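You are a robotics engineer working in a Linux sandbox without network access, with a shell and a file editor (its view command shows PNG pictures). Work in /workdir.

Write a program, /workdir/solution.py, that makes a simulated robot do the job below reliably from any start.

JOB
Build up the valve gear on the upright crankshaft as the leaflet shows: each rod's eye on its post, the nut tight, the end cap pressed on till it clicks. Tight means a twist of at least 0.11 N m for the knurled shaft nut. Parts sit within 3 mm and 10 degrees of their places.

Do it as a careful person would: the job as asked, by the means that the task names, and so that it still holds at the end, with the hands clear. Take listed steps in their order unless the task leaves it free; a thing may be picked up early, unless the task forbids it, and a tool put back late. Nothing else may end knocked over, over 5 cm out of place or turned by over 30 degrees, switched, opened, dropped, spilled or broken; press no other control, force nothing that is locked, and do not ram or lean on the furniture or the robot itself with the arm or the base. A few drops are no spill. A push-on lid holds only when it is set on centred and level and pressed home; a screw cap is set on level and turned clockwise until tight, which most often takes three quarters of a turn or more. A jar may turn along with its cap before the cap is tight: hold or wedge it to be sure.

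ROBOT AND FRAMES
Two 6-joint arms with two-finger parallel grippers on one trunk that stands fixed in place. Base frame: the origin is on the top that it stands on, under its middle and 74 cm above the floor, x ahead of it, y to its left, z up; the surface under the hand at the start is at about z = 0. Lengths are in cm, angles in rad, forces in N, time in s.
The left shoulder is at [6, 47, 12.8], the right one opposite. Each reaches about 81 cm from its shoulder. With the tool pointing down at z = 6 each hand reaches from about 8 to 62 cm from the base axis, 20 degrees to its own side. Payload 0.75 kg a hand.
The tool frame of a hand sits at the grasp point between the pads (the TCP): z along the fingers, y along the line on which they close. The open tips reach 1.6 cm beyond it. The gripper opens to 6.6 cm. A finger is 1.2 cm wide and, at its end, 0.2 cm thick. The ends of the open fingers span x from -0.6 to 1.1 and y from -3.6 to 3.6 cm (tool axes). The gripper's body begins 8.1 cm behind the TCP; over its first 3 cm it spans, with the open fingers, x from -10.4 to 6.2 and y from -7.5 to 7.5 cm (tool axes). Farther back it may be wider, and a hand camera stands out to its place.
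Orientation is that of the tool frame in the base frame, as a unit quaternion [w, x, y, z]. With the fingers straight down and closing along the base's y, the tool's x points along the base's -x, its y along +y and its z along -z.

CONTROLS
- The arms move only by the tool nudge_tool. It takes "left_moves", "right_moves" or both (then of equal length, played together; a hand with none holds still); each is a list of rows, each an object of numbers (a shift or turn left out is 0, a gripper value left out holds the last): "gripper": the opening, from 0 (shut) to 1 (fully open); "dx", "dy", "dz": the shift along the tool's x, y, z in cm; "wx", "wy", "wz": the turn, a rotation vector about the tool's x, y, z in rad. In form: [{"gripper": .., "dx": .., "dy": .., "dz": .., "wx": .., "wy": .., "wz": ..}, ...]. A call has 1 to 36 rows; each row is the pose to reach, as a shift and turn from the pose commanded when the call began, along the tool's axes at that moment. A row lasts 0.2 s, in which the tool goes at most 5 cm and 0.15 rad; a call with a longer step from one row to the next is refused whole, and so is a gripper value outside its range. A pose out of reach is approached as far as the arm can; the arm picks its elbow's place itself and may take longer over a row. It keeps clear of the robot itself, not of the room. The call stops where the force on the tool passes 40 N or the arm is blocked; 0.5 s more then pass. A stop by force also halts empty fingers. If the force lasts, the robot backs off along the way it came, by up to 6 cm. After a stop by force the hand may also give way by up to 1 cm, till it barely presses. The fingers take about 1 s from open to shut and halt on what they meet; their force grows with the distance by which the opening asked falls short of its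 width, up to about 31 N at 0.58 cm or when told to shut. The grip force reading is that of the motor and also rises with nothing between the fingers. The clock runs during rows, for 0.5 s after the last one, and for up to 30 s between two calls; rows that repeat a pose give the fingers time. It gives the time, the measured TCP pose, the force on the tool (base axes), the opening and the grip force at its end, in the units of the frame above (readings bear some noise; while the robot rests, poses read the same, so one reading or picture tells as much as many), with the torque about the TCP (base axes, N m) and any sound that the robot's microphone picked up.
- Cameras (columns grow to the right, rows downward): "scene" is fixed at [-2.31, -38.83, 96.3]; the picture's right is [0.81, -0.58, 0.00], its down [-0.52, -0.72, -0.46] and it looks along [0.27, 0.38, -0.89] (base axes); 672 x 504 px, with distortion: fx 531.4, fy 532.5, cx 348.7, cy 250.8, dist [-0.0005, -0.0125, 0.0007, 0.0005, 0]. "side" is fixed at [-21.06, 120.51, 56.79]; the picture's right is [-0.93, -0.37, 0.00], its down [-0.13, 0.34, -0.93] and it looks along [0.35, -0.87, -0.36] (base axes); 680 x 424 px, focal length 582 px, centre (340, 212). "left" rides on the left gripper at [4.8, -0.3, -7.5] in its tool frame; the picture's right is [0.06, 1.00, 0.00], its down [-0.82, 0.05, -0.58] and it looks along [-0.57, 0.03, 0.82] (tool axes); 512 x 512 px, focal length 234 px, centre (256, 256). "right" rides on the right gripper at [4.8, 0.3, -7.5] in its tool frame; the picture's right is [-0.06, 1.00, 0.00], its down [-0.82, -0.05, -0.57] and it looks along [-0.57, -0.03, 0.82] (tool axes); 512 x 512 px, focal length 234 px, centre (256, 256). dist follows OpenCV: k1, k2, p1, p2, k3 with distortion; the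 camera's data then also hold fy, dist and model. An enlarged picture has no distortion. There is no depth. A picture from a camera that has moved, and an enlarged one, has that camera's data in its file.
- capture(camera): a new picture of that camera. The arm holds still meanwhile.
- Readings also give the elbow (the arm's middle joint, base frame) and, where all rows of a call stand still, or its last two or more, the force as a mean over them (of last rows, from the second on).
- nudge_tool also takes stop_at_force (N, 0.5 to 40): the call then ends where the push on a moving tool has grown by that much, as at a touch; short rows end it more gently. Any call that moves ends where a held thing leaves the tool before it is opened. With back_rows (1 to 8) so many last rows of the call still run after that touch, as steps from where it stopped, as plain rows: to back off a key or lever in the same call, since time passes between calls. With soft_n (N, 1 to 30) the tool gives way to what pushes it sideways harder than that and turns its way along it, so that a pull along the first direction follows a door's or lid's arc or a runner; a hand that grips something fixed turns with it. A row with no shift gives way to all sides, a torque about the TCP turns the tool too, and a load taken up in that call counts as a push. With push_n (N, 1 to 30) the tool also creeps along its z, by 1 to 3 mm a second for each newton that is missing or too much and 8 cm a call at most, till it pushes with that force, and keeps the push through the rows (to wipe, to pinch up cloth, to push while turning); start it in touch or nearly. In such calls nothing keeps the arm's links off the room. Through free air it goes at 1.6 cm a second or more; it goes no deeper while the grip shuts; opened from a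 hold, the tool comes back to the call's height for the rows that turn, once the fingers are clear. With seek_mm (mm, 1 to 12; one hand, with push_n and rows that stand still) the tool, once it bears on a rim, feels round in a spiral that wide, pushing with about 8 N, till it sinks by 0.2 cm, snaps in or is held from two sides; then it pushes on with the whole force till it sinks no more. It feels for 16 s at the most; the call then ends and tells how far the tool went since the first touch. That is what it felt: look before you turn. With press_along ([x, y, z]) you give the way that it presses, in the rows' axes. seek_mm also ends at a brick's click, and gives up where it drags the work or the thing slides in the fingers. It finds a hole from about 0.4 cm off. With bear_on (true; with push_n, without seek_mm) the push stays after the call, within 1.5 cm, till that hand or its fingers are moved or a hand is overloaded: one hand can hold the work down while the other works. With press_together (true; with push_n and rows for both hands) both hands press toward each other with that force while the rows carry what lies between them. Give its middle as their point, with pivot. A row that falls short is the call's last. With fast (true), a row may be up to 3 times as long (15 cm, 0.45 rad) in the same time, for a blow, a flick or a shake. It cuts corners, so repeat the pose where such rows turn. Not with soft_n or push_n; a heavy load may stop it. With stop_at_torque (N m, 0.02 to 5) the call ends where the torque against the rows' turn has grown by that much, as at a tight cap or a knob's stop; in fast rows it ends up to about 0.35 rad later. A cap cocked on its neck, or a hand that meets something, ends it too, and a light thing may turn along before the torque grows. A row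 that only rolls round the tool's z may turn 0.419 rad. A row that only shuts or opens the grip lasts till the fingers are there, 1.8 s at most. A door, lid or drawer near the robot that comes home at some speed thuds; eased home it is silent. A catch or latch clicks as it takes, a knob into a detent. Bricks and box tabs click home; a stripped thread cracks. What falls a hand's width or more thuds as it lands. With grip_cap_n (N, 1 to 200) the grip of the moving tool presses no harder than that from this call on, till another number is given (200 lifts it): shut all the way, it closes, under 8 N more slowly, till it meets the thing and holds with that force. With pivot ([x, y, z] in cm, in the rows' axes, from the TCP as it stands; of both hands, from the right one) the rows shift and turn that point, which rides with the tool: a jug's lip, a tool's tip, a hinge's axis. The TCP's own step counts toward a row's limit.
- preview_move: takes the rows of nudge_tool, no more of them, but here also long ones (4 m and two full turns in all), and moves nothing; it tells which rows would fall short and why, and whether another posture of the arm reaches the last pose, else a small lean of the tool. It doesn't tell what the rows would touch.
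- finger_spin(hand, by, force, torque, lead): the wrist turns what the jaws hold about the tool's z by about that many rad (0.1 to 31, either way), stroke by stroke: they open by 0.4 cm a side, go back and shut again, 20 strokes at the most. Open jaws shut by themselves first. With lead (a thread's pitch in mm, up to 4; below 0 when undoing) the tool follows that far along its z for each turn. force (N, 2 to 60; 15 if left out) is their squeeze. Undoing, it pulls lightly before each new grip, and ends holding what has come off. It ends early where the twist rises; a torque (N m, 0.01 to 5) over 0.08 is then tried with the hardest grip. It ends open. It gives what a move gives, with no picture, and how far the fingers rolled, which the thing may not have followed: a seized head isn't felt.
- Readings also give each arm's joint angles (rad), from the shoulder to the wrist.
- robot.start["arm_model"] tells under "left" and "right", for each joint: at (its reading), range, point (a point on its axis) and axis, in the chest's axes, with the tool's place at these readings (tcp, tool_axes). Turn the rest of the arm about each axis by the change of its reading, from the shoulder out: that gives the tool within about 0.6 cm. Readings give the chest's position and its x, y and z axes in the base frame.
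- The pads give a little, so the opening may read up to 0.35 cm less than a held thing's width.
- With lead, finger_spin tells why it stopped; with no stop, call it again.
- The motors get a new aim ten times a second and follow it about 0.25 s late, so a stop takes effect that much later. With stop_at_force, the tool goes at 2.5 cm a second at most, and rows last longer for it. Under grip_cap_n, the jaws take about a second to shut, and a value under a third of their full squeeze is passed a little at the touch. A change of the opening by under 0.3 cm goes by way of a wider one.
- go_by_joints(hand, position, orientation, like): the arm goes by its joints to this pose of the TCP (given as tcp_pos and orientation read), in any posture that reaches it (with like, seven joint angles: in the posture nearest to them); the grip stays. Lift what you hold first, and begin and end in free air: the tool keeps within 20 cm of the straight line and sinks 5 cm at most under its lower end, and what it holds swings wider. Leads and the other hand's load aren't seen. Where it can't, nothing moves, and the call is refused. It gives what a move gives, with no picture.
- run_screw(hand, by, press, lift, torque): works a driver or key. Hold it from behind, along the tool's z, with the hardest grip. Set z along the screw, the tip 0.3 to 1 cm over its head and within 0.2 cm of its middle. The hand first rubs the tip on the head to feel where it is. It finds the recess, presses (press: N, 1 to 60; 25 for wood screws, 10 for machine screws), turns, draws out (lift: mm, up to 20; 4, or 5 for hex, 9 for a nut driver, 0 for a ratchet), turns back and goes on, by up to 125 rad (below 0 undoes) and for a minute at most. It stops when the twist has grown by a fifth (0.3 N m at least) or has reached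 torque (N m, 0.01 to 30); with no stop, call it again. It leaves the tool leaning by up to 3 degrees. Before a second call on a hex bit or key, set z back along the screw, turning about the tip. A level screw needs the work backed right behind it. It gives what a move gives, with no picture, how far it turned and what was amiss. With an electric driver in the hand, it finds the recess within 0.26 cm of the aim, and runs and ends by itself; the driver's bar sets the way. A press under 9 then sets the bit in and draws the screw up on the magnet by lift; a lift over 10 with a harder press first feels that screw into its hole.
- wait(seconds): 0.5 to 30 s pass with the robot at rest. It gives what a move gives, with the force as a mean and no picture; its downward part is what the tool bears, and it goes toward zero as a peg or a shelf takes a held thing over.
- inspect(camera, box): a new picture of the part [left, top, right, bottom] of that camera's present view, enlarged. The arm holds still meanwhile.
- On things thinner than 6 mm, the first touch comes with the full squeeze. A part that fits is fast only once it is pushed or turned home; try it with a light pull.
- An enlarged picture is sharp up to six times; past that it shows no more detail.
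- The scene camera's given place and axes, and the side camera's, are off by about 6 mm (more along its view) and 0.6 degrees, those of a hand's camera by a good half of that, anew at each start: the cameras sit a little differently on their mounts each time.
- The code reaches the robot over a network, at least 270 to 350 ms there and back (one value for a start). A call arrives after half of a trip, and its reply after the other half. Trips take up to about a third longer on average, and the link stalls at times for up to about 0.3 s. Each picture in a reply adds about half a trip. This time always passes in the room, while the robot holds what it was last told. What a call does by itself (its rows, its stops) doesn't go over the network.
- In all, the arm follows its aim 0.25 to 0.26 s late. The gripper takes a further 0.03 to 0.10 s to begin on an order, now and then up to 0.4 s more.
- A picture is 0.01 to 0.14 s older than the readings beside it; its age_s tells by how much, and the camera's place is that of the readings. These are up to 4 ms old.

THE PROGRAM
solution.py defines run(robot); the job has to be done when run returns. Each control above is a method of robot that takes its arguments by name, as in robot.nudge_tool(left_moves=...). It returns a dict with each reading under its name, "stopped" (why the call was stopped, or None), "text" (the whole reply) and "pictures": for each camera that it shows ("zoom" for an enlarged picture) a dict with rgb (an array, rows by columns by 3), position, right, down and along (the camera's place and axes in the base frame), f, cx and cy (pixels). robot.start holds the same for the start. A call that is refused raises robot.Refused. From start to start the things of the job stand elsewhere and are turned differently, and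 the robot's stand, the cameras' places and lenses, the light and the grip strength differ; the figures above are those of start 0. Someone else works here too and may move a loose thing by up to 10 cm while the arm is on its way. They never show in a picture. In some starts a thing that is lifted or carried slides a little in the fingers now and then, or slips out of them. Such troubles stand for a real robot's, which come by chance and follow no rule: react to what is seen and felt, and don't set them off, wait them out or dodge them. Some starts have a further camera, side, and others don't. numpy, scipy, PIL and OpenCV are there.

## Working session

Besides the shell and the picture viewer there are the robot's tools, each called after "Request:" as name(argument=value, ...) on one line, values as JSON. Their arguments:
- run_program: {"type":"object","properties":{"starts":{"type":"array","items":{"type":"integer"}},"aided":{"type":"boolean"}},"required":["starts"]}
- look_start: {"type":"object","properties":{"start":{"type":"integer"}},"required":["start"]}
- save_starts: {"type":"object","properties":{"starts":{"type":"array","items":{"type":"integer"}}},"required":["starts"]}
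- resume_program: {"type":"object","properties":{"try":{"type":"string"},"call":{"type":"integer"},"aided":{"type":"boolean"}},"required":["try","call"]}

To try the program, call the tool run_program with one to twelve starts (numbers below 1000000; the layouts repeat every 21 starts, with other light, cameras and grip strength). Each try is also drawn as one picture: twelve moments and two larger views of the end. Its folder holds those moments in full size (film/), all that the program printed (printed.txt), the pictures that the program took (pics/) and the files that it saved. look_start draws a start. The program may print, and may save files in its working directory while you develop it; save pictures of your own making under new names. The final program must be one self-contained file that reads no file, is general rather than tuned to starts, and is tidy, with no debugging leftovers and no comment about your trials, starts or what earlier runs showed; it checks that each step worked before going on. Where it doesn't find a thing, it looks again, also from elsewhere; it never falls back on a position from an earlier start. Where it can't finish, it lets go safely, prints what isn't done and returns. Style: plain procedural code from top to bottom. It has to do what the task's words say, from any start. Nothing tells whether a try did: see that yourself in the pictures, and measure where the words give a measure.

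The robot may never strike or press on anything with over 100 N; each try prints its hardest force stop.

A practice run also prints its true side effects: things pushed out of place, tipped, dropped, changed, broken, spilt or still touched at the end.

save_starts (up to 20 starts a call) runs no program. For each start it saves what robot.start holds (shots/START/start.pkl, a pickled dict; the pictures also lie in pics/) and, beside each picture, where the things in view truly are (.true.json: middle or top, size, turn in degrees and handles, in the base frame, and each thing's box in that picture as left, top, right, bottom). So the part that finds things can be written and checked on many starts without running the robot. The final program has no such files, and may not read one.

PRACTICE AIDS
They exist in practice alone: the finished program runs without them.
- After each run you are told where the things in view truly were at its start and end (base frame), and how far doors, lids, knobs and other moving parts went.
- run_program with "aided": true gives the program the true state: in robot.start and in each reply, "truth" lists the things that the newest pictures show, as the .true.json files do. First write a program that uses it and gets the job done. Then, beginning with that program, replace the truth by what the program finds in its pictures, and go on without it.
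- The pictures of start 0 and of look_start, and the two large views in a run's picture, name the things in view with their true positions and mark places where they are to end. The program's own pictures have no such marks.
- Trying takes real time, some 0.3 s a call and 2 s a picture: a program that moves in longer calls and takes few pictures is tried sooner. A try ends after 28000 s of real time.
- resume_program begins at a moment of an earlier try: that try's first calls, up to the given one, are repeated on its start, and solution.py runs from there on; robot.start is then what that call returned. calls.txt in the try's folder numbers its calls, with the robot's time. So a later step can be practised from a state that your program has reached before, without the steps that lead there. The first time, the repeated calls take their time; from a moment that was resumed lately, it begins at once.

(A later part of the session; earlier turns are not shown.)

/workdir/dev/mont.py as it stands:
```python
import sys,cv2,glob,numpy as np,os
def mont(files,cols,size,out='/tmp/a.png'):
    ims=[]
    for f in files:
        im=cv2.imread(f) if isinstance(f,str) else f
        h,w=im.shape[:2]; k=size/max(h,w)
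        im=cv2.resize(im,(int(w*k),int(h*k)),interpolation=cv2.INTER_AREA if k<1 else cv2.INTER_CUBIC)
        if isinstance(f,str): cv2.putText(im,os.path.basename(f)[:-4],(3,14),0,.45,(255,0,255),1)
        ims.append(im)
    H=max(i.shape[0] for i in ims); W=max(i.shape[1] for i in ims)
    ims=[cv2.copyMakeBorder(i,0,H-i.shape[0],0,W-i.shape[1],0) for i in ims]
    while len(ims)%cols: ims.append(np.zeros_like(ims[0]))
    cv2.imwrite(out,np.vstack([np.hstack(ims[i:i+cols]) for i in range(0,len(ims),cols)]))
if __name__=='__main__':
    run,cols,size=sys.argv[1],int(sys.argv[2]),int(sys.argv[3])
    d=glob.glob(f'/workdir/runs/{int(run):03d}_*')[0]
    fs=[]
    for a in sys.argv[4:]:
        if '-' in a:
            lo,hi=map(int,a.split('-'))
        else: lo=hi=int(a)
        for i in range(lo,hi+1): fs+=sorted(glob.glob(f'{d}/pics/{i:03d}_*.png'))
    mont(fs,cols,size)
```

```bash
cd /workdir; cat dev/src/j_assemble.py dev/src/k_main.py
```

```text
# ---------------------------------------------------------------- putting the parts on

FEEL_ROUND = [(0, 0, 0)] * 2 + [(r * np.cos(a), r * np.sin(a), 0) for r in (0.16, 0.3) for a in np.radians([0, 120, 240, 60, 180, 300])]
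LOWEST_TIPS, LOWEST_ROD = STUD_TOP - 9.3, STUD_TOP - 10.05
THREAD_TOP, PITCH, FREE_TURN, TIGHT = 18.2, 0.125, 26.0, 0.16


def carry(hand, goal, speed=0.8, **options):
    """Moves the held part straight to goal."""
    start = held_pose(hand)
    count = int(norm((goal - start)[:3, 3]) / speed) + 1
    path = [eased(hand, between(start, goal, (i + 1) / count), state[hand]["held"], 0.24) for i in range(count)]
    if any(q is None for q in path):
        raise Trouble("a place on the stand is out of reach")
    follow(hand, path, 1.5 * speed, **options)


def peck(hand, goal, depth, tolerance):
    """Aims the wrist so that the part will pass through goal, then lowers it by the shoulder to depth below that."""
    held = state[hand]["held"]
    home_in(hand, goal, held, tolerance, np.inf, 0.2 * tolerance, 8)
    q = state[hand]["q"].copy()
    q[1] = trimmed(hand, shifted(goal, -UP * depth), held)[1]
    follow(hand, [q], 0.35, free=False)


def pass_edge(hand, seat, edge, through, tolerance):
    """Lowers the held part past the height of an edge to the height through, feeling round if it is held up."""
    seen = True
    for offset in FEEL_ROUND:
        goal = shifted(at_height(seat, edge), state[hand]["bias"] + offset)
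        carry(hand, shifted(goal, UP * 0.5))
        peck(hand, goal, edge - through + 0.5, tolerance)
        if through <= held_pose(hand)[2, 3] < edge - 0.15:
            carry(hand, at_height(held_pose(hand), through - 0.5), 0.4, free=False)
        print('peck',edge,np.array(offset),(held_pose(hand)-at_height(seat,0))[:3,3],state['reply'][hand+'_ft_force'])
        if held_pose(hand)[2, 3] < through:
            return
        carry(hand, at_height(held_pose(hand), edge + 0.6))
        seen_before, seen = seen, look_at_held(hand, True)
        if not (seen or seen_before) or tilt(held_pose(hand)) > 0.25:
            break
    raise Trouble("the %s does not go on" % state[hand]["holds"])


def lower_to(hand, seat, z):
    """Slides the held part down the shaft to the height z."""
    while held_pose(hand)[2, 3] > z + 0.45:
        height = max(z, held_pose(hand)[2, 3] - 3)
        carry(hand, shifted(at_height(seat, height), state[hand]["bias"]), free=False)
        if held_pose(hand)[2, 3] > height + 1.0:
            raise Trouble("the %s jams on the way down" % state[hand]["holds"])
        if height == z:
            break


def push_till_click(hand, seat):
    for z in np.arange(seat[2, 3] - 0.3, seat[2, 3] - 3.5, -0.3):
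        if state["clicked"] or state["reply"][hand + "_ft_force"][2] > 28:
            break
        carry(hand, shifted(at_height(seat, z), state[hand]["bias"]), 0.3, free=False)
        print('push',(held_pose(hand)-seat)[:3,3],state['reply'][hand+'_ft_force'],state['reply'].get('heard'))


def is_seated(name, T, seat):
    """Whether a part at T is down on its seat; the nut may also be anywhere on the thread."""
    turned, above = abs(wrap(heading(T) - heading(seat))) * PARTS[name]["keyed"], (T - seat)[2, 3]
    highest = THREAD_TOP - seat[2, 3] if name == "nut" else 0
    return norm((T - seat)[:2, 3]) < 0.3 and -0.35 < above < highest + 0.35 and tilt(T) < 0.12 and turned < 0.15


def look_at_seat(hand, name, seat):
    """Makes sure that a part that has been let go is on its seat, and learns from it just where the shaft is."""
    camera = camera_pose(hand)
    picture = photograph(hand, outline_points(name, seat), 1.3)
    covered = behind(bare_stand(), inv(camera) @ state["stand"], behind_fingers(hand))
    T, score = measure(picture, camera, name, seat, 0.5, np.radians([-4, 0, 4]), (0.2, 0.2, 0.3, 0.03, 0.03, 0.1), covered)
    note('seat',name,picture,inv(camera)@T,score,to_vector(inv(seat)@T),covered=covered)
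    if score < PARTS[name]["least"] or not is_seated(name, T, seat):
        raise Trouble("the %s is not on its seat" % name)
    state[hand]["bias"] += 0.4 * ((T - seat)[:3, 3] * [1, 1, 0] - state[hand]["bias"])


def withdraw(hand):
    """Raises the hand over the top of the stud."""
    carry(hand, at_height(held_pose(hand), OVER_STUD), 2.0)


def stand_has_moved(hand):
    """Looks whether the stand is still in its place, and notes the new one if it is not."""
    picture, camera, covered = photograph(hand), camera_pose(hand), behind_hand(hand)
    for shift in [(0, 0, 0), *ring(0, 0, 0.8, 0, 1)[0]]:
        T, score, _ = fit([picture], built_stand(), inv(camera) @ shifted(state["stand"], shift), 5, 0.15,
                          (0.3, 0.3, 0.3, 0.003, 0.003, 0.03), covered)
        note('stand','',picture,T,score,to_vector(inv(state["stand"])@camera@T@pose(UP*17))-[0,0,17,0,0,0],model=built_stand(),covered=covered)
        if score > 0.72:
            break
    score, T = (score, camera @ T) if score > 0.72 else search_stand(picture, camera, covered)
    stand = upright(*apply(T, UP * SHOULDER_TOP)[:2], 0, heading(T))
    if score < 0.72 or norm((stand - state["stand"])[:2, 3]) < 0.5 and abs(wrap(heading(stand) - heading(state["stand"]))) < 0.04:
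        return False
    print('STAND MOVED',score,stand[:3,3],heading(stand))
    state["stand"] = stand
    for either in HANDS:
        state[either]["bias"] = np.zeros(3)
    return True


def seat_for(hand, index):
    seat = delivery(hand, index, state[hand]["held"])
    if seat is None:
        raise Trouble("the %s cannot be put on as it sits in the fingers" % STEPS[index][0])
    return seat


def bring_over_stud(hand, index):
    state["carrier"] = hand, state[hand]["held"]
    for _ in range(3):
        travel(hand, eased(hand, at_height(seat_for(hand, index), OVER_STUD), state[hand]["held"]))
        if not look_at_held(hand):
            raise Trouble("the %s is not seen in the fingers" % STEPS[index][0])
        if not stand_has_moved(hand):
            break
    return seat_for(hand, index)


def slip_on(hand, index):
    """Puts the held part on the shaft, takes it down to its seat, or the nut to the thread, and lets go."""
    name, seat = STEPS[index][0], bring_over_stud(hand, index)
    rest = at_height(seat, THREAD_TOP) if name == "nut" else seat
    z, state["clicked"] = rest[2, 3], False
    if PARTS[name]["length"]:
        carry(hand, shifted(at_height(seat, z + 2.2), state[hand]["bias"]), 1.5)
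        look_at_held(hand, True)
        pass_edge(hand, seat, z + PIN_LENGTH, z + 0.65, 0.05)
        lowest = max(z, LOWEST_ROD)
    else:
        pass_edge(hand, seat, STUD_TOP, STUD_TOP - 0.4, 0.06 if name == "cap" else 0.1)
        if z < SHOULDER_TOP:
            pass_edge(hand, seat, SHOULDER_TOP, SHOULDER_TOP - 0.4, 0.06)
        lowest = max(z, LOWEST_TIPS - PARTS[name]["tips"])
    lower_to(hand, seat, lowest)
    if name == "cap":
        push_till_click(hand, seat)
    elif lowest == z:
        carry(hand, shifted(rest, state[hand]["bias"] - UP * 0.6), 0.4, free=False, rest=2)
    print('bottom',(held_pose(hand)-seat)[:3,3],state['reply'][hand+'_ft_force'])
    state["lost"] = seat[:3, 3]
    open_fingers(hand)
    look_at_seat(hand, name, rest)


def on_axis(hand, z):
    """The pose of a round part on the shaft at the height z, turned as the hand is."""
    return upright(*(state["stand"][:3, 3] + state[hand]["bias"])[:2], z, heading(held_pose(hand)))


def grip_nut(hand, seat):
    """Winds the open hand back and shuts it on the nut, with the wrist's axis on the stud."""
    z = max(seat[2, 3], THREAD_TOP - state["turned"] * PITCH / (2 * np.pi))
    grip(hand, 3.3)
    if held_pose(hand)[2, 3] > z + 0.8:
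        carry(hand, on_axis(hand, z))
    home_in(hand, on_axis(hand, z), state[hand]["held"], 0.15, 0.4, 1)
    roll(hand, -6)
    home_in(hand, on_axis(hand, z), state[hand]["held"], 0.07, 0.15, 1)
    grip(hand, 0)
    if not fingers_hold(hand, "nut"):
        raise Trouble("the fingers did not close on the nut")
    carry(hand, shifted(held_pose(hand), -UP * 0.1), 0.3, free=False)


def stroke(hand):
    """Turns the nut as far as the wrist goes: at once while it runs free, then step by step. Returns whether it is tight."""
    if state["turned"] < FREE_TURN:
        before, state["turned"] = state["turned"], FREE_TURN
        state["turned"] = before + roll(hand, 6, 0.3, stop_at_torque=0.15)
        print('stroke %.1f %.3f'%(state['turned'],twist(hand)),(held_pose(hand)-state['stand'])[:3,3])
        return False
    twists, start = [0.0] * 5, held_pose(hand)
    while -SIDE[hand] * state[hand]["aim"][5] < JOINT_HIGH[5] - 0.1 and norm((held_pose(hand) - start)[:2, 3]) < 0.3:
        state["turned"] += roll(hand, 0.1 if max(twists[-2:]) > 0.12 else 0.25)
        twists.append(twist(hand))
        if np.mean(twists[-5:]) > TIGHT:
            print('tight %.1f'%state['turned'],np.array(twists[5:]).round(2),(held_pose(hand)-state['stand'])[:3,3])
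            return True
    print('steps %.1f'%state['turned'],np.array(twists[5:]).round(2),(held_pose(hand)-state['stand'])[:3,3])
    return False


def tighten(hand, seat):
    state[hand]["held"] = pose(UP * (PINCH[2] + PARTS["nut"]["tips"]), HEAD_DOWN)
    for _ in range(14):
        grip_nut(hand, seat)
        if stroke(hand):
            grip(hand, opening_for("nut"))
            roll(hand, SIDE[hand] * state[hand]["q"][5])
            look_at_seat(hand, "nut", seat)
            return
    raise Trouble("the nut does not come tight")


def press_home(hand, seat):
    """Presses the cap with the shut fingertips."""
    withdraw(hand)
    grip(hand, 0)
    state[hand]["held"] = pose(PINCH + UP * PARTS["cap"]["height"], HEAD_DOWN)
    carry(hand, on_axis(hand, seat[2, 3] + 0.8))
    home_in(hand, on_axis(hand, seat[2, 3] + 0.8), state[hand]["held"], 0.07, 0.3, 1)
    push_till_click(hand, on_axis(hand, seat[2, 3]))
    carry(hand, on_axis(hand, seat[2, 3] + 0.8))
    grip(hand, FULL_OPENING)
    look_at_seat(hand, "cap", seat)
    if not state["clicked"]:
        raise Trouble("the cap does not click")

# ---------------------------------------------------------------- setting things right after a mishap

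def near_shaft(place, reach):
    return place is not None and norm((place - state["stand"][:3, 3])[:2]) < reach


def lift_clear(hand):
    """Notes whether the part has gone from the fingers, and raises the hand straight off the work."""
    arm = state[hand]
    if arm["holds"]:
        grip(hand, 0, 6)
        if arm["width"] < min(PARTS[arm["holds"]]["width"] - 0.4, 2 * SHAFT_RADIUS + 0.05):
            print('LOST',arm['holds'],held_pose(hand)[:3,3],arm['width'],where(arm['holds']))
            arm["holds"] = None
            plan_search(held_pose(hand)[:3, 3])
    if not arm["holds"] and arm["width"] < arm["opening"] - 0.3:
        open_fingers(hand)
    if arm["adrift"]:
        swing(hand, arm["q"])
    T = tool_pose(hand)
    if near_shaft(T[:3, 3], 4.5) and SHAFT_FOOT < T[2, 3] < OVER_STUD + 1:
        withdraw(hand)
    elif T[2, 3] < HOVER + 1:
        follow(hand, straight(hand, T, shifted(T, UP * 4)) or [arm["q"]], 2.0)


def free_hands(index):
    """Gets both hands clear of the work, and empty."""
    for hand in HANDS:
        lift_clear(hand)
        if state[hand]["holds"]:
            set_down(hand, index)


def look_over_stand(index):
    """Brings the empty hand that last carried a part to the stand back over it, and checks the stand's place."""
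    hand, held = state["carrier"]
    state[hand]["held"] = held
    make_way(hand)
    grip(hand, FULL_OPENING)
    travel(hand, eased(hand, at_height(seat_for(hand, index), OVER_STUD), state[hand]["held"]))
    stand_has_moved(hand)
    return hand


def look_on_shaft(hand, index):
    """The pose of a step's part if it hangs or sits anywhere on the shaft, else None."""
    name, seat, camera = STEPS[index][0], state["stand"] @ STEPS[index][1], camera_pose(hand)
    guesses = [at_height(seat, z) for z in (seat[2, 3], seat[2, 3] + 1, SHOULDER_TOP, STUD_TOP) if z >= seat[2, 3]]
    picture = photograph(hand, np.vstack([outline_points(name, T) for T in guesses]), 1.3)
    covered, found = behind(built_stand(), inv(camera) @ state["stand"], behind_fingers(hand)), []
    for guess in guesses:
        rod = PARTS[name]["length"] > 0
        T = measure(picture, camera, name, guess, 1.0, np.radians(np.arange(0, 360, 5)), (0.3, 0.3, 0.3, 0.08, 0.08, 0.1), covered, rod)[0]
        found.append((likeness(picture, camera, name, T, covered), T))
    match, T = max(found, key=lambda f: f[0])
    note('shaft',name,picture,inv(camera)@T,match,(to_vector(inv(seat)@T),[round(float(f[0]),2) for f in found],where(name)),covered=covered)
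    return T if match > 0.5 else None


def take_off(hand, name, T):
    """Takes a part that sits badly on the shaft and lifts it off again."""
    T = upright(*T[:2, 3], max(T[2, 3], LOWEST_ROD), heading(T))
    if not PARTS[name]["length"]:
        state[hand]["held"] = inv(grasp_pose(pinch_point(name, T), pitched(heading(tool_pose(hand)), 0), 0)) @ T
    state[hand]["opening"] = opening_for(name)
    open_fingers(hand)
    carry(hand, at_height(T, OVER_STUD))
    carry(hand, T, 1.5)
    home_in(hand, T, state[hand]["held"], 0.1, 0.12, 0.03, 4)
    grip(hand, 0)
    if not fingers_hold(hand, name):
        raise Trouble("the fingers did not close on the %s" % name)
    state[hand]["holds"], state["lost"] = name, None
    withdraw(hand)


# ---------------------------------------------------------------- the job

def get_ready():
    """Finds the stand and the leaflet, learns the arms' errors and looks over the table."""
    find_stand()
    find_leaflet()
    for hand, views in zip(HANDS[::1 if state["stand"][1, 3] > 0 else -1], (6, 5)):
        calibrate(hand, views)
    find_leaflet()
    print('stand',state['stand'][:3,3],heading(state['stand']))
    for place in table_places():
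        overlook(place)
    print('loose',[(i['name'],round(float(i['score']),2)) for i in state['loose']])


def try_step(index):
    """Does a step from wherever an earlier attempt has left it."""
    name, T = STEPS[index][0], None
    if state["carrier"]:
        hand = look_over_stand(index)
        if near_shaft(state["lost"], 6):
            T = look_on_shaft(hand, index)
            plan_search(state["lost"])
    if T is None:
        state.update(carrier=None, lost=None)
        hand = fetch(index)
        slip_on(hand, index)
    elif not is_seated(name, T, state["stand"] @ STEPS[index][1]):
        take_off(hand, name, T)
        slip_on(hand, index)
    if name == "nut":
        tighten(hand, state["stand"] @ STEPS[index][1])
    if name == "cap" and not state["clicked"]:
        press_home(hand, state["stand"] @ STEPS[index][1])
    withdraw(hand)


def do_step(index, attempts=10):
    state["carrier"] = None
    plan_search()
    for attempt in range(attempts):
        try:
            if attempt:
                state["mishap"] = True
                free_hands(index)
            return try_step(index)
        except (Trouble, state["robot"].Refused) as trouble:
            print('TROUBLE',trouble)
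            if attempt == attempts - 1 or isinstance(trouble, Missing):
                raise


def let_go():
    """Puts down what the hands hold, as well as can be."""
    for _ in range(3):
        try:
            return free_hands(state["built"])
        except (Trouble, state["robot"].Refused):
            continue


def run(robot):
    begin(robot)
    try:
        get_ready()
        for index in range(len(STEPS)):
            save('step%d'%index)
            do_step(index)
            state["built"] += 1
            print('DONE',index,STEPS[index][0])
    except (Trouble, robot.Refused) as trouble:
        print("Not done, because %s: %s." % (trouble, ", ".join(name for name, _ in STEPS[state["built"]:])))
        if "leaflet" not in state:
            return
        let_go()
    for hand in HANDS:
        try:
            park(hand)
        except (Trouble, robot.Refused) as trouble:
            print("The %s hand is not parked, because %s." % (hand, trouble))
```

```bash
cd /workdir; cat dev/experiments.py dev/dev_tools.py; cat dev/build.py; cat solution.py | head -40; ls dev runs | head -150
```

```text
"""Development only: practice set-ups."""
import core, pickle, numpy as np, dev_tools
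from core import *
from dev_tools import kind, save
def seen_truth(name):
    return [t for t in state['robot'].latest.get('truth') or [] if kind(t)==name]
def all_truth(name):
    out={}
    for c in ('scene',)+HANDS:
        for t in state['robot'].capture(camera=c)['truth']:
            if kind(t)==name: out[tuple(t['centre'])]=t
    return list(out.values())
def gallery(name,t,tag):
    """Survey and close pictures of a part, with its truth."""
    c=np.array([*t['centre'][:2],0.2]); rng=state['dice']
    overlook(c+np.r_[rng.uniform(-5,5,2),0.3])
    item={'name':name,'pose':upright(*c,rng.uniform(0,6))@pose(-np.r_[PARTS[name]['centre'],0])}
    for hand in HANDS:
        G=[g for _,g in grips(hand,item,True)]
        if G:
            make_way(hand); grip(hand,6.6)
            for g in (G[0],G[len(G)//2]):
                travel(hand,solve(hand,shifted(g,UP*HOVER)))
                p=photograph(hand,around(c,4),1.05)
                with open('gallery.pkl','ab') as f: pickle.dump(dict(n=state['robot'].n-1,name=name,tag=tag,hand=hand,pic={k:a for k,a in p.items() if isinstance(k,str)},cam=camera_pose(hand),truth=t),f)
            break
def drops(robot):
    begin(robot); get_ready(); save('step0'); rng=np.random.default_rng(5); down=set()
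    for index in [0,1,2,5,6,7,9,10,11,12,3]*3:
        name=STEPS[index][0]
        if name in down: continue
        try:
            item,hand,goal,direct=hover_over(index); take(hand,item,goal)
            a=tool_pose(hand); t=rng.uniform(0,0.7); z=rng.uniform(8,23)
            for _ in range(30):
                p=a[:3,3]+t*(state['stand'][:3,3]-a[:3,3])+rng.normal(0,2,3); p[2]=z
                q=solve(hand,hand_down(hand,p,heading(a),rng.uniform(-0.1,0.3)))
                if q is not None and clearance(hand,q)>3: break
                t*=0.9; z=rng.uniform(8,23)
            travel(hand,q)
            b=solve(hand,shifted(tool_pose(hand),np.r_[rng.normal(0,1.2,2),1]))
            state[hand]['holds']=None
            try: follow(hand,[q if b is None else b],1.0,opening=PARTS[name]['width']+0.15)
            except Trouble as e: print(e)
            grip(hand,6.6); state['lost']=p
            ts=sorted(all_truth(name),key=lambda t:norm(np.array(t['centre'][:2])-p[:2]))
            print('DROP',name,p.round(1),[{k:v for k,v in t.items() if k not in('name','box')} for t in ts[:1]])
            if not ts or abs(ts[0].get('tilt') or 0)>8 or ts[0]['centre'][2]>1.6:
                down.add(name)
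                if ts: gallery(name,ts[0],'drop')
            else: overlook(np.r_[ts[0]['centre'][:2],0.5]); state['lost']=None
        except (Trouble,robot.Refused) as e:
            print('TROUBLE',e); down.add(name)
            try: free_hands(index)
            except Trouble as e: print('TROUBLE2',e)
    for h in HANDS: park(h)
    save('end')
def flips(robot):
    begin(robot); get_ready(); save('step0')
    for index,over in ((0,np.pi),(1,np.pi),(3,1.7),(5,np.pi),(6,np.pi),(9,np.pi),(10,np.pi),(11,np.pi),(12,1.57)):
        name=STEPS[index][0]
        try:
            item,hand,goal,direct=hover_over(index)
            PARTS['fake']={**PARTS[name],'over':over}; item={**item,'name':'fake'}
            if over<3: item['pose']=upright(*middle(name,item['pose']),heading(goal)); PARTS['fake']['centre']=np.zeros(2)
            state['loose']=[o for o in state['loose'] if not overlap(o,item)]
            hand,goal,_=best_grip(item,index); make_way(hand); travel(hand,solve(hand,shifted(goal,UP*HOVER)))
            print('pitch',goal[2,0]); take(hand,item,goal); ok=tip_upright(hand)
            if not ok: set_down(hand,index); state['loose'].pop()
            p=state['lost'] if ok else tool_pose(hand)[:3,3]; state['lost']=None
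            ts=sorted(all_truth(name),key=lambda t:norm(np.array(t['centre'][:2])-p[:2]))
            print('FLIP',name,ok,p.round(1),[{k:v for k,v in t.items() if k not in('name','box')} for t in ts[:1]])
            if ts: gallery(name,ts[0],'flip')
        except (Trouble,robot.Refused) as e:
            print('TROUBLE',e)
            try: free_hands(index)
            except Trouble as e: print('TROUBLE2',e)
    for h in HANDS: park(h)
    save('end')
PLAN={104:drops,109:flips}
"""Development only: notes, overlays, checkpoints."""
import core, pickle, os, numpy as np, cv2, harness
from core import *
import dv
def note(kind,name,picture,T,score,extra='',model=None,covered=None):
    n=state['robot'].n-1
    print(kind,name,'%.2f'%score,extra)
    os.makedirs('notes',exist_ok=True)
    cv2.imwrite(f'notes/{n:04d}_{kind}.jpg',dv.label(dv.draw(picture,model or PARTS[name],T,0.08 if model is None else 0.15,covered),f'{n} {kind} {name} {score:.2f}'))
core.note=note
def save(tag,**more):
    d={k:v for k,v in state.items() if k not in('robot','reply')}
    pickle.dump((d,more),open(f'state_{tag}.pkl','wb')); print('CHECKPOINT',tag,'call',state['robot'].n-1,'t',state['reply']['time'])
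def restore(robot,path):
    d,more=pickle.load(open(path,'rb')); state.clear(); state.update(d); state['robot']=robot; take_readings(robot.start); return more
TRUE={'bush':'bush','bright sheave':'bright','black sheave':'black ecc','brass sheave':'brass','bronze rod':'strap','green rod':'green','collar':'collar','flywheel':'flywheel','coupling':'coupling','nut':'nut','cap':'end cap'}
def true_pose(name,t):
    m=PARTS[name]; c=np.array([*t['centre'][:2],t['foot_top_z'][0]]); yaw=np.radians(t['yaw']+(0 if m['length'] else 90))
    mid=np.r_[(m['length']-1.15)/2,0,0] if m['length'] else np.r_[m['centre'],0]
    return upright(*c,yaw)@pose(-mid)
def truth(name=None):
    ts=state['reply'].get('truth') or []
    return [(t['name'][:12],t['centre'],t.get('yaw'),t.get('tilt')) for t in ts if name is None or TRUE[name] in t['name']]
def note_survey(hand,view,target,items):
    p,cam,cov=view; n=state['robot'].n-1; os.makedirs('notes',exist_ok=True); im=p['rgb'][:,:,::-1].copy()
    for it in items:
        im=dv.draw(p,TUMBLED[it['name']] if tilt(it['pose'])>0 and it['name'] in TUMBLED else PARTS[it['name']],inv(cam)@it['pose'],0.25,cov,im=im); u=pixels(p,apply(inv(cam),middle(it['name'],it['pose'])))
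        cv2.putText(im,'%s %.2f'%(it['name'],it['score']),(int(u[0])-40,int(u[1])-22),0,.5,(255,0,255),1,cv2.LINE_AA)
    cv2.imwrite(f'notes/{n:04d}_survey.jpg',dv.label(im,f'{n} {hand} {target[:2].round()}'))
    with open('surveys.pkl','ab') as f: pickle.dump(dict(n=n,hand=hand,pic={k:a for k,a in p.items() if isinstance(k,str)},cam=cam,target=target,q=state[hand]['q'],width=state[hand]['width'],built=state['built'],truth=state['robot'].latest.get('truth')),f)
core.note_survey=note_survey
core.save=save
def kind(t):
    for n,k in TRUE.items():
        if k in t['name'] and 'size' in t and t['size'][0]<11 and 'tray' not in t['name']: return n
def where(name):
    if 'truth' not in state['robot'].start: return ''
    return [(t['centre'],t.get('yaw'),t.get('tilt')) for c in ('scene',) for t in state['robot'].capture(camera=c)['truth'] if kind(t)==name]
core.where=where
def resume(robot,path):
    restore(robot,path)
    def ready(): pass
    try:
        for index in range(state['built'],len(STEPS)):
            save('step%d'%index); do_step(index); state['built']+=1; print('DONE',index,STEPS[index][0])
    except Trouble as e:
        print('Not done',e); let_go()
    for h in HANDS: park(h)
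def dispatch(robot):
    import experiments
    start=int(os.getcwd().rsplit('start',1)[1])
    experiments.PLAN.get(start,core.run)(robot)
"""Joins the source pieces into dev/core.py and dev/clean.py; 'clean' or 'dev' as argument also writes solution.py."""
import glob,os,re,sys
d=os.path.dirname(os.path.abspath(__file__))
src=''.join(open(f).read() for f in sorted(glob.glob(d+'/src/*.py'))).rstrip()+'\n'
open(d+'/core.py','w').write(src)
lines=[l for l in src.split('\n') if not re.match(r"\s*(print\('|note\(|note_survey\(|save\()",l)]
clean='\n'.join(lines).replace('.Refused as refusal:','.Refused:')
open(d+'/clean.py','w').write(clean)
if 'clean' in sys.argv: open(d+'/../solution.py','w').write(clean)
if 'dev' in sys.argv: open(d+'/../solution.py','w').write("""import sys; sys.path.insert(0,'/workdir/dev')
import core, harness, dev_tools
def run(robot): harness.wrap(dev_tools.dispatch,robot)
""")
import sys; sys.path.insert(0,'/workdir/dev')
import core, harness, dev_tools
def run(robot): harness.wrap(dev_tools.dispatch,robot)
dev:
__pycache__
aided.py
ba.py
build.py
clean.py
clean_018.py
close_test.py
core.py
det0.py
det0_eval.py
det1.py
det2.py
det3.py
dev_tools.py
dv.py
ed.py
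experiments.py
gal.py
harness.py
lags.py
leaflets.pkl
lib0.py
looks.py
mont.py
parts_ba.py
plan_test.py
rims.py
src
src_016
src_017
src_018
stand_ba.py
stats.py
undef.py
vis.py

runs:
003_start1
004_start1
005_start1
006_start0
006_start1
006_start11
006_start6
007_start0
007_start10
007_start5
008_start0
008_start10
008_start5
009_start0
009_start10
009_start2
010_start0
011_start0
012_start0
012_start10
012_start12
012_start14
012_start18
012_start4
013_start18
014_start0
014_start10
015_start10
016_start1
016_start2
016_start3
016_start5
016_start7
016_start8
017_start11
017_start12
017_start13
017_start15
017_start16
017_start17
017_start19
017_start20
017_start24
017_start4
017_start6
017_start9
018_start25
018_start45
019_start104
019_start109
020_start11
020_start12
020_start13
020_start15
020_start16
020_start17
020_start19
020_start20
020_start6
020_start9
```

```bash
cd /workdir; cat dev/det3.py; cat dev/gal.py; cat dev/looks.py; cat dev/harness.py; cat /tmp/t.py | head -60
```

```text
import sys; sys.path.insert(0,'/workdir/dev')
from det0 import *
for run in sys.argv[1:]:
    S=load(run); true=state['loose']; state['built']=0; state['doubted']=[]; got=[]; t0=time.time()
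    for s in S:
        h=s['hand']; state[h]['width']=6.6; state[h]['holds']=None
        core.camera_pose=lambda hand,q=None: s['cam']
        for it in spot_parts(s['pic'],s['cam'],behind_work(h),np.r_[s['target'],0.5],14): got=with_part(got,it)
    out=[]
    for it in true:
        m=[g for g in got if norm((middle(g['name'],g['pose'])-middle(it['name'],it['pose']))[:2])<1.3]
        got=[g for g in got if all(g is not x for x in m)]
        out.append('%s:'%it['name'][:6]+','.join(('' if g['name']==it['name'] else 'WRONG '+g['name'])+'%.2f'%g['score']+('' if not PARTS[it['name']]['keyed'] or abs(wrap(heading(g['pose'])-heading(it['pose'])))<0.2 else '@') for g in m))
    print(run[5:],'%.0fs'%(time.time()-t0),' '.join(out),'| extra',[(g['name'],round(float(g['score']),2),g['pose'][:2,3].round()) for g in got])
import sys; sys.path.insert(0,'/workdir/dev')
from dv import *
def gallery(*runs):
    out=[]
    for r in runs:
        f=open(f'/workdir/runs/{r}/gallery.pkl','rb')
        try:
            while True: out.append({**pickle.load(f),'run':r})
        except EOFError: pass
    return out
if __name__=='__main__':
    G=gallery(*sys.argv[1:]); ims=[]
    for g in G[::2]:
        im=g['pic']['rgb'][:,:,::-1]; h=len(im); im=cv2.resize(im[h//8:-h//8,h//8:-h//8],(320,320),interpolation=cv2.INTER_AREA)
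        ims.append(label(im,'%d %s %s'%(g['n'],g['name'],g['truth']['tilt'])))
    mont(ims,4,320)
"""Collects all close looks at loose parts with the true trays and parts round them."""
import sys,glob,re; sys.path.insert(0,'/workdir/dev')
from dv import *
import harness,dev_tools,core
def collect(run):
    t=open(run+'/out.txt').read(); step=0; want={}
    for l in t.split('\n'):
        m=re.match(r'\[\d+\] CHECKPOINT step(\d+)',l)
        if m: step=int(m[1])
        m=re.match(r'\[(\d+)\] look ([a-z ]+?) (\d\.\d\d)',l)
        if m: want[int(m[1])]=(m[2],float(m[3]),step)
    trays={}; at={}
    for n,name,k,r in harness.load(run):
        for th in r.get('truth') or []:
            if 'tray' in th['name']: trays[th['name']]=th
        at[n]=list(trays.values())
    out=[]
    for p in harness.pics(run,want):
        name,score,step=want[p['n']]
        out.append(dict(run=run,n=p['n'],name=name,score=score,step=step,pic=p,trays=at[p['n']] if len(at[p['n']])==2 else list(trays.values())))
    return out
def enter(c):
    d,_=pickle.load(open(f"{c['run']}/state_step{c['step']}.pkl",'rb')); state.clear(); state.update(d); take_readings(c['pic']['read']); h=c['pic']['cam']
    state.update(shunned=[],doubted=[],hunches=[],mishap=False,leads=[])
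    return h,camera_pose(h),behind_work(h)
if __name__=='__main__':
    C=[c for r in sorted(glob.glob('/workdir/runs/016_*')+glob.glob('/workdir/runs/020_*')) for c in collect(r)]
    core.note=lambda *a,**k:0; out=[]
    for c in C:
        if c['score']<0.5: continue
        h,cam,cov=enter(c); tp=tool_pose(h); g=tp[:3,3]+tp[:3,2]*2
        ts=[t for t in c['pic']['truth'] or [] if dev_tools.kind(t)==c['name']]
        if not ts: continue
        t=min(ts,key=lambda t:norm(np.array(t['centre'][:2])-g[:2])); T=dev_tools.true_pose(c['name'],t)
        ray=pixels(c['pic'],apply(inv(cam),middle(c['name'],T)))
        it=closer_sighting(c['pic'],cam,cov,dict(name=c['name'],pose=T))
        if it is None: continue
        c['item']=it; c['true']=T; c['pic']={k:v for k,v in c['pic'].items() if isinstance(k,str)}; out.append(c)
    pickle.dump(out,open('/tmp/looks.pkl','wb')); print(len(C),len(out)); print(out[0]['trays'])
"""Development only: wraps the robot, logs every call to log.pkl, sends prints to out.txt."""
import sys, pickle, time, traceback, numpy as np
class Spy:
    def __init__(s,robot):
        s._r=robot; s.Refused=robot.Refused; s.start=robot.start; s.log=[]; s.n=0
        s._f=open('log.pkl','wb'); s._put('start',{},robot.start)
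    def _put(s,name,k,r):
        d={a:b for a,b in r.items() if a!='pictures'}
        d['pictures']={c:{a:b for a,b in p.items() if a!='rgb'} for c,p in r.get('pictures',{}).items()}
        pickle.dump((s.n,name,k,d),s._f); s._f.flush(); s.n+=1
    def __getattr__(s,name):
        f=getattr(s._r,name)
        def g(**k):
            r=f(**k); s._put(name,k,r); s.latest=r
            return r
        return g
class Stamp:
    def __init__(s,f,spy): s.f=f; s.spy=spy; s.nl=True
    def write(s,t):
        if s.nl and t.strip(): s.f.write(f'[{s.spy.n-1}] ')
        s.f.write(t); s.nl=t.endswith('\n'); s.f.flush()
    def flush(s): pass
def wrap(fn,robot):
    np.set_printoptions(precision=3,suppress=True,linewidth=200)
    spy=Spy(robot); so=sys.stdout; sys.stdout=Stamp(open('out.txt','w'),spy); t0=time.time(); c0=time.process_time()
    try: fn(spy)
    except BaseException: print(traceback.format_exc()); so.write('CRASH '+traceback.format_exc()[-300:])
    finally: sys.stdout=so
    print('wall %.0f cpu %.0f'%(time.time()-t0,time.process_time()-c0))
def load(d):
    out=[]; f=open(d+'/log.pkl','rb')
    try:
        while True: out.append(pickle.load(f))
    except Exception: pass
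    return out
def pics(d,want=None):
    import cv2,os,glob
    fs=sorted([f for f in glob.glob(d+'/pics/*.png') if not os.path.basename(f).startswith('000_')],key=lambda f:int(os.path.basename(f).split('_')[0]))
    out=[]; last=None; i=0
    for n,name,k,r in load(d):
        if 'left_tcp_pos' in r: last=r
        for c,p in r['pictures'].items():
            if n==0: f=f'{d}/pics/000_{c}.png'
            else:
                if i>=len(fs): break
                f=fs[i]; i+=1
            if want is not None and n not in want: continue
            if not os.path.exists(f): continue
            p=dict(p); p['rgb']=cv2.imread(f)[:,:,::-1].copy(); p['n']=n; p['cam']=k.get('camera',c); p['read']=last; p['truth']=r.get('truth'); p['zoom']=c=='zoom'; p['file']=f
            out.append(p)
    return out
import sys; sys.path.insert(0,'/workdir/dev')
from gal import *
import core
G=gallery('019_start104','019_start109'); ims=[]; rng=np.random.default_rng(0)
for g in G:
    t=g['truth']; d,_=pickle.load(open(f"/workdir/runs/{g['run']}/state_step0.pkl",'rb')); state.clear(); state.update(d); state[g['hand']]['width']=6.6
    cov=behind_fingers(g['hand']); t0=time.time(); place=np.r_[t['centre'][:2]+rng.uniform(-.7,.7,2),0.2]
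    T,share=posture_of(g['pic'],g['cam'],cov,g['name'],place,2.0)
    print(g['n'],g['name'],t['tilt'],'got %.0f share %.2f'%(np.degrees(tilt(T)),share),(middle(g['name'],T)-t['centre']).round(2),'%.1fs'%(time.time()-t0),' '.join('%d:%d'%(np.degrees(tilt(f[1])),f[0]) for f in core.POSTURES))
    im=draw(g['pic'],TUMBLED[g['name']],inv(g['cam'])@T,0.08,cov); h=len(im)
    ims.append(label(cv2.resize(im[h//8:-h//8,h//8:-h//8],(256,256),interpolation=cv2.INTER_AREA),'%d %s %s'%(g['n'],g['name'],t['tilt'])))
mont(ims,6,256)
```

```bash
cd /workdir; cat dev/det0.py; cat dev/dv.py; ls -la runs/019_start104/*.pkl runs/019_start109/*.pkl; grep -E "DROP|FLIP" runs/019_start10*/out.txt | cut -c1-260
```

```text
import sys; sys.path.insert(0,'/workdir/dev')
from dv import *
import aided, core
from dev_tools import *
from scipy import ndimage
FAM={'bush':(1.28,0.62),'bright sheave':(1.4,),'bronze rod':(1.8,1.42),'green rod':(1.8,1.42),'collar':(1.1,0.62),'flywheel':(2.83,2.255),'coupling':(1.5,0.62),'nut':(1.11,0.43),'cap':(0.8,)}
fam=lambda n:'bright sheave' if 'sheave' in n else n
def load(run):
    S=pickle.load(open(run+'/survey.pkl','rb')); d,_=pickle.load(open(run+'/state_survey.pkl','rb')); state.clear(); state.update(d); return S
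def cover(s):
    cam=s['cam']; f=behind_fingers(s['hand'],6.6)
    f=behind(dict(solids=bare_stand()['solids'][1:]),inv(cam)@state['stand'],f)
    L=inv(state['leaflet'])@cam; n=np.array([np.cos(LEAFLET_LEAN),0,-np.sin(LEAFLET_LEAN)])
    def g(seen):
        p=apply(L,seen); e=L[:3,3]; t=(e@n)/((e-p)@n+1e-9); c=e+(p-e)*t[:,None]
        return f(seen)|((p@n>0)&(abs(c[:,1])<21)&(c[:,2]<26.5))
    return g
def detect(s):
    pic,cam,cov=s['pic'],s['cam'],cover(s); centre=np.r_[s['target'],1.4]; size,cell=384,0.1
    spec=smooth_spectrum(plan_view(pic,cam,centre,size,cell,cov),0.8); out=[]
    for name,radii in FAM.items():
        m=PARTS[name]
        sc=match_map(spec,dict(solids=[],marks=[(0,0,r,0) for r in radii]),cam,centre,pose(centre),cell)
        rows,cols=np.nonzero((sc==ndimage.maximum_filter(sc,15))&(sc>0.2))
        for r,c in sorted(zip(rows,cols),key=lambda rc:-sc[rc])[:5]:
            p=centre+np.array([c-size//2,r-size//2,0])*cell
            p=cam[:3,3]+(p-cam[:3,3])*(0.2+m['height']-cam[2,3])/(p[2]-cam[2,3])
            rod=m['length']>0
            guess=upright(p[0],p[1],0.2)@pose(-np.r_[m['centre'],0]*(not rod))
            T,score=measure(pic,cam,name,guess,0.7,np.radians(np.arange(0,360,4 if rod else 20)),(0.3,0.3,0.2,0.01,0.01,0.1),cov,rod)
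            a=len(crossings(pic,m,inv(cam)@T,3,0.1,0.7,None)[0]) if score>0 else 1
            c=crossings(pic,m,inv(cam)@T,3,0.1,0.7,cov); n=len(edges(m,apply(inv(T),cam[:3,3]),0.1)[0])
            out.append(dict(name=name,T=T,score=score,ring=sc[r,c] if False else sc[r,cols[list(rows).index(r)]],vis=0 if c is None else len(c[0])/n))
    return out
if __name__=='__main__':
    for run in sys.argv[1:]:
        S=load(run); t0=time.time(); R=[detect(s) for s in S]; print(run,time.time()-t0,sum(map(len,R)))
        pickle.dump(R,open(run+'/det0.pkl','wb'))
"""Development drawing helpers."""
from core import *
import pickle,json,glob,time,os,sys
from mont import mont
np.set_printoptions(precision=3,suppress=True,linewidth=200)
def draw(pic,model,T,step=0.1,covered=None,k=1,im=None,col=None):
    im=cv2.resize(pic['rgb'][:,:,::-1],None,fx=k,fy=k,interpolation=cv2.INTER_CUBIC).copy() if im is None else im
    c=crossings(pic,model,T,3,step,0.7,covered)
    if c is not None:
        P,u,n,off,g=c; o,w=nearest_edge(off,g,np.zeros(len(P)),0.8)
        for a,ww in zip(u,w): cv2.circle(im,tuple(int(v) for v in (((a+.5)*k-.5)*16)),14,col or ((0,255,0) if ww>.5 else (255,0,255)),-1,cv2.LINE_AA,4)
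    return im
def label(im,t,y=14,col=(255,0,255)):
    cv2.putText(im,t,(3,y),0,.5,col,1,cv2.LINE_AA); return im
def shot(n):
    r=pickle.load(open(f'/workdir/shots/{n}/start.pkl','rb')); th={}
    for f in glob.glob(f'/workdir/shots/{n}/pics/*.true.json'):
        for t in json.load(open(f))['things']: th[(t['name'],tuple(t['centre']))]=t
    return r,list(th.values())
class Fake:
    def __init__(s,r): s.start=r
from scipy.spatial import cKDTree
def all_edges(model,eye,step):
    pieces=[p for s in model['solids'] for p in outline(*s,eye,step)]
    for m in model['marks']: pieces.append(ring(*m[:4],step,*m[4:]) if np.ndim(m[0])==0 else line(*m,step))
    return np.vstack([p for p,_ in pieces])
def ba(views,make,par,free,sigs,step=0.06,psd=0.3):
    """views: dicts with pics, T, T0, prior, covered."""
    par=dict(par); K=len(free)
    for sig in sigs:
        H=np.eye(K)/psd**2; b=np.zeros(K); keep=[]; allw=[]
        for v in views:
            mk=v.get('make',make); model=mk(par); pert=[mk({**par,k:par[k]+1e-6}) for k in free]
            T=v['T']; eye=inv(T)[:3,3]; P0=all_edges(model,eye,step); tree=cKDTree(P0)
            disp=[all_edges(m,eye,step) for m in pert]; disp=np.array([(d-P0)/1e-6 if len(d)==len(P0) else 0*P0 for d in disp])
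            W=1/np.square(v['prior']); A=np.diag(W); B=np.zeros((6,K)); a=-W*to_vector(inv(v['T0'])@T); ws=[]
            for p in v['pics']:
                c=crossings(p,model,T,int(max(3,sig*2.5)),step,0.7,v.get('covered'))
                if c is None: continue
                P,u,n,off,g=c; idx=tree.query(P)[1]; C=apply(T,P); o,w=nearest_edge(off,g,np.zeros(len(P)),sig); allw.append(w); ws.append(w)
                q=np.c_[n,-(n*C[:,:2]).sum(1)/C[:,2]]*(p['f']/C[:,2:])@T[:3,:3]
                J=np.c_[q,np.cross(P,q)]; Jp=np.einsum('knd,nd->nk',disp[:,idx],q); k=w/(2*sig)**2
                A+=J.T@(J*k[:,None]); B+=J.T@(Jp*k[:,None]); a+=J.T@(k*o); H+=Jp.T@(Jp*k[:,None]); b+=Jp.T@(k*o)
            v['score']=np.concatenate(ws).mean() if ws else 0
            Ai=inv(A); H-=B.T@Ai@B; b-=B.T@Ai@a; keep.append((Ai,B,a))
        d=np.linalg.solve(H,b)
        for k,x in zip(free,d): par[k]+=x
        for v,(Ai,B,a) in zip(views,keep): v['T']=v['T']@to_pose(Ai@(a-B@d))
    sd=np.sqrt(np.diag(inv(H)))
    print('score %.3f'%np.concatenate(allw).mean(),' '.join(f'{k}={par[k]:.3f}({s:.3f})' for k,s in zip(free,sd)))
    return par
-rw-r--r-- 1 agent agent  7873524 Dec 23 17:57 runs/019_start104/gallery.pkl
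-rw-r--r-- 1 agent agent  1700971 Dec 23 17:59 runs/019_start104/log.pkl
-rw-r--r-- 1 agent agent   709963 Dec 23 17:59 runs/019_start104/state_end.pkl
-rw-r--r-- 1 agent agent   714769 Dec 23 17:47 runs/019_start104/state_step0.pkl
-rw-r--r-- 1 agent agent 26056087 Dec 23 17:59 runs/019_start104/surveys.pkl
-rw-r--r-- 1 agent agent 14172420 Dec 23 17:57 runs/019_start109/gallery.pkl
-rw-r--r-- 1 agent agent  1349282 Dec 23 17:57 runs/019_start109/log.pkl
-rw-r--r-- 1 agent agent   720316 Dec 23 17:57 runs/019_start109/state_end.pkl
-rw-r--r-- 1 agent agent   685963 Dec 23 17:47 runs/019_start109/state_step0.pkl
-rw-r--r-- 1 agent agent 18952735 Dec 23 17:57 runs/019_start109/surveys.pkl
runs/019_start104/out.txt:[69] DROP bush [32.5 19.1 20.1] [{'centre': [32.1, 20.5, 0.6], 'size': [2.6, 2.6, 1.2], 'yaw': -14.0, 'tilt': 180, 'foot_top_z': [0.0, 1.2]}]
runs/019_start104/out.txt:[91] DROP bright sheave [40.9 37.4 23. ] [{'centre': [40.8, 37.9, 1.1], 'size': [3.5, 3.5, 1.2], 'yaw': 173.0, 'tilt': 0, 'foot_top_z': [0.5, 1.7]}]
runs/019_start104/out.txt:[107] DROP bronze rod [29.8 31.9 15.4] [{'centre': [29.2, 31.7, 0.9], 'size': [9.7, 4.8, 0.9], 'yaw': -140.0, 'tilt': 0, 'foot_top_z': [0.4, 1.3]}]
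runs/019_start104/out.txt:[123] DROP collar [42.1  7.4 22. ] [{'centre': [42.6, 6.0, 0.6], 'size': [4.0, 4.0, 1.1], 'yaw': 83.0, 'tilt': 0, 'foot_top_z': [0.0, 1.1]}]
runs/019_start104/out.txt:[147] DROP brass sheave [ 33.  -15.8  17.6] [{'centre': [32.7, -16.1, 1.0], 'size': [3.5, 3.5, 1.2], 'yaw': -164.0, 'tilt': 0, 'foot_top_z': [0.4, 1.6]}]
runs/019_start104/out.txt:[176] DROP flywheel [33.8 -1.6 18.9] [{'centre': [33.8, -2.6, 1.4], 'size': [5.7, 5.7, 1.4], 'yaw': -139.0, 'tilt': 15, 'foot_top_z': [-0.3, 3.2]}]
runs/019_start104/out.txt:[202] DROP coupling [ 25.6 -19.4  10.8] [{'centre': [25.1, -19.6, 0.9], 'size': [3.0, 3.0, 1.0], 'yaw': -116.0, 'tilt': 0, 'foot_top_z': [0.4, 1.4]}]
runs/019_start104/out.txt:[221] DROP nut [ 41.2 -11.8  10.9] [{'centre': [41.0, -11.4, 1.0], 'size': [2.3, 2.3, 1.2], 'yaw': 60.0, 'tilt': 0, 'foot_top_z': [0.4, 1.6]}]
runs/019_start104/out.txt:[242] DROP cap [21.  -1.7 18.9] [{'centre': [10.8, 13.4, 0.8], 'size': [1.6, 1.6, 1.6], 'yaw': -138.0, 'tilt': 90, 'foot_top_z': [-0.3, 1.9]}]
runs/019_start104/out.txt:[265] DROP black sheave [19.1  9.7 19.2] [{'centre': [18.0, 10.2, 0.6], 'size': [3.5, 3.5, 1.2], 'yaw': -124.0, 'tilt': 0, 'foot_top_z': [0.0, 1.2]}]
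runs/019_start104/out.txt:[283] DROP bright sheave [38.  30.7 20.9] [{'centre': [37.3, 31.2, 1.0], 'size': [3.5, 3.5, 1.2], 'yaw': -175.0, 'tilt': 0, 'foot_top_z': [0.4, 1.7]}]
runs/019_start104/out.txt:[298] DROP bronze rod [29.6 21.3 19. ] [{'centre': [28.8, 21.4, 1.8], 'size': [9.7, 4.8, 0.9], 'yaw': -139.0, 'tilt': 1, 'foot_top_z': [1.3, 2.4]}]
runs/019_start104/out.txt:[326] DROP brass sheave [30.4 -0.5 20.8] [{'centre': [30.1, -0.4, 2.6], 'size': [3.5, 3.5, 1.2], 'yaw': -162.0, 'tilt': 21, 'foot_top_z': [1.2, 4.0]}]
runs/019_start104/out.txt:[343] DROP coupling [30.3 -4.6 20.3] [{'centre': [30.1, -4.1, 1.4], 'size': [3.0, 3.0, 1.0], 'yaw': 27.0, 'tilt': 134, 'foot_top_z': [-0.1, 3.0]}]
runs/019_start104/out.txt:[371] DROP nut [40.2 -6.8 13.4] [{'centre': [39.7, -4.6, 0.6], 'size': [2.3, 2.3, 1.2], 'yaw': -69.0, 'tilt': 180, 'foot_top_z': [0.0, 1.2]}]
runs/019_start104/out.txt:[399] DROP black sheave [18.3  7.3 20. ] [{'centre': [18.6, 6.3, 0.6], 'size': [3.5, 3.5, 1.2], 'yaw': -134.0, 'tilt': 0, 'foot_top_z': [0.0, 1.2]}]
runs/019_start104/out.txt:[416] DROP bright sheave [35.7 26.2 21.4] [{'centre': [35.2, 26.6, 1.0], 'size': [3.5, 3.5, 1.2], 'yaw': -174.0, 'tilt': 0, 'foot_top_z': [0.4, 1.6]}]
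runs/019_start104/out.txt:[434] DROP black sheave [22.   6.5 22.4] [{'centre': [21.7, 7.2, 0.6], 'size': [3.5, 3.5, 1.2], 'yaw': -100.0, 'tilt': 180, 'foot_top_z': [0.0, 1.2]}]
runs/019_start109/out.txt:[78] FLIP bush True [12. 12.  0.] [{'centre': [9.7, 12.2, 0.6], 'size': [2.6, 2.6, 1.2], 'yaw': 128.0, 'tilt': 0, 'foot_top_z': [0.0, 1.2]}]
runs/019_start109/out.txt:[106] FLIP bright sheave True [12.  4.  0.] [{'centre': [13.8, 4.5, 0.6], 'size': [3.5, 3.5, 1.2], 'yaw': -35.0, 'tilt': 180, 'foot_top_z': [0.0, 1.2]}]
runs/019_start109/out.txt:[143] FLIP black sheave False [14.3 -1.4  6.6] [{'centre': [14.4, -2.2, 0.6], 'size': [3.5, 3.5, 1.2], 'yaw': -61.0, 'tilt': 0, 'foot_top_z': [0.0, 1.2]}]
runs/019_start109/out.txt:[174] FLIP collar True [ 14. -22.   0.] [{'centre': [11.0, -21.5, 0.6], 'size': [4.0, 4.0, 1.1], 'yaw': 60.0, 'tilt': 0, 'foot_top_z': [0.0, 1.1]}]
runs/019_start109/out.txt:[203] FLIP brass sheave True [10. -8.  0.] [{'centre': [8.4, -8.1, 0.6], 'size': [3.5, 3.5, 1.2], 'yaw': -160.0, 'tilt': 180, 'foot_top_z': [0.0, 1.2]}]
runs/019_start109/out.txt:[239] FLIP flywheel True [ 18. -12.   0.] [{'centre': [20.4, -13.1, 0.7], 'size': [5.7, 5.7, 1.4], 'yaw': -124.0, 'tilt': 180, 'foot_top_z': [0.0, 1.4]}]
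runs/019_start109/out.txt:[270] FLIP coupling True [ 18. -24.   0.] [{'centre': [16.3, -22.8, 0.5], 'size': [3.0, 3.0, 1.0], 'yaw': -178.0, 'tilt': 180, 'foot_top_z': [0.0, 1.0]}]
runs/019_start109/out.txt:[299] FLIP nut True [ 14. -10.   0.] [{'centre': [14.1, -9.1, 1.1], 'size': [2.3, 2.3, 1.2], 'yaw': -128.0, 'tilt': 90, 'foot_top_z': [-0.4, 2.7]}]
runs/019_start109/out.txt:[329] FLIP cap True [12. 20.  0.] [{'centre': [12.9, 20.1, 0.8], 'size': [1.6, 1.6, 1.6], 'yaw': -151.0, 'tilt': 90, 'foot_top_z': [-0.3, 1.9]}]
```

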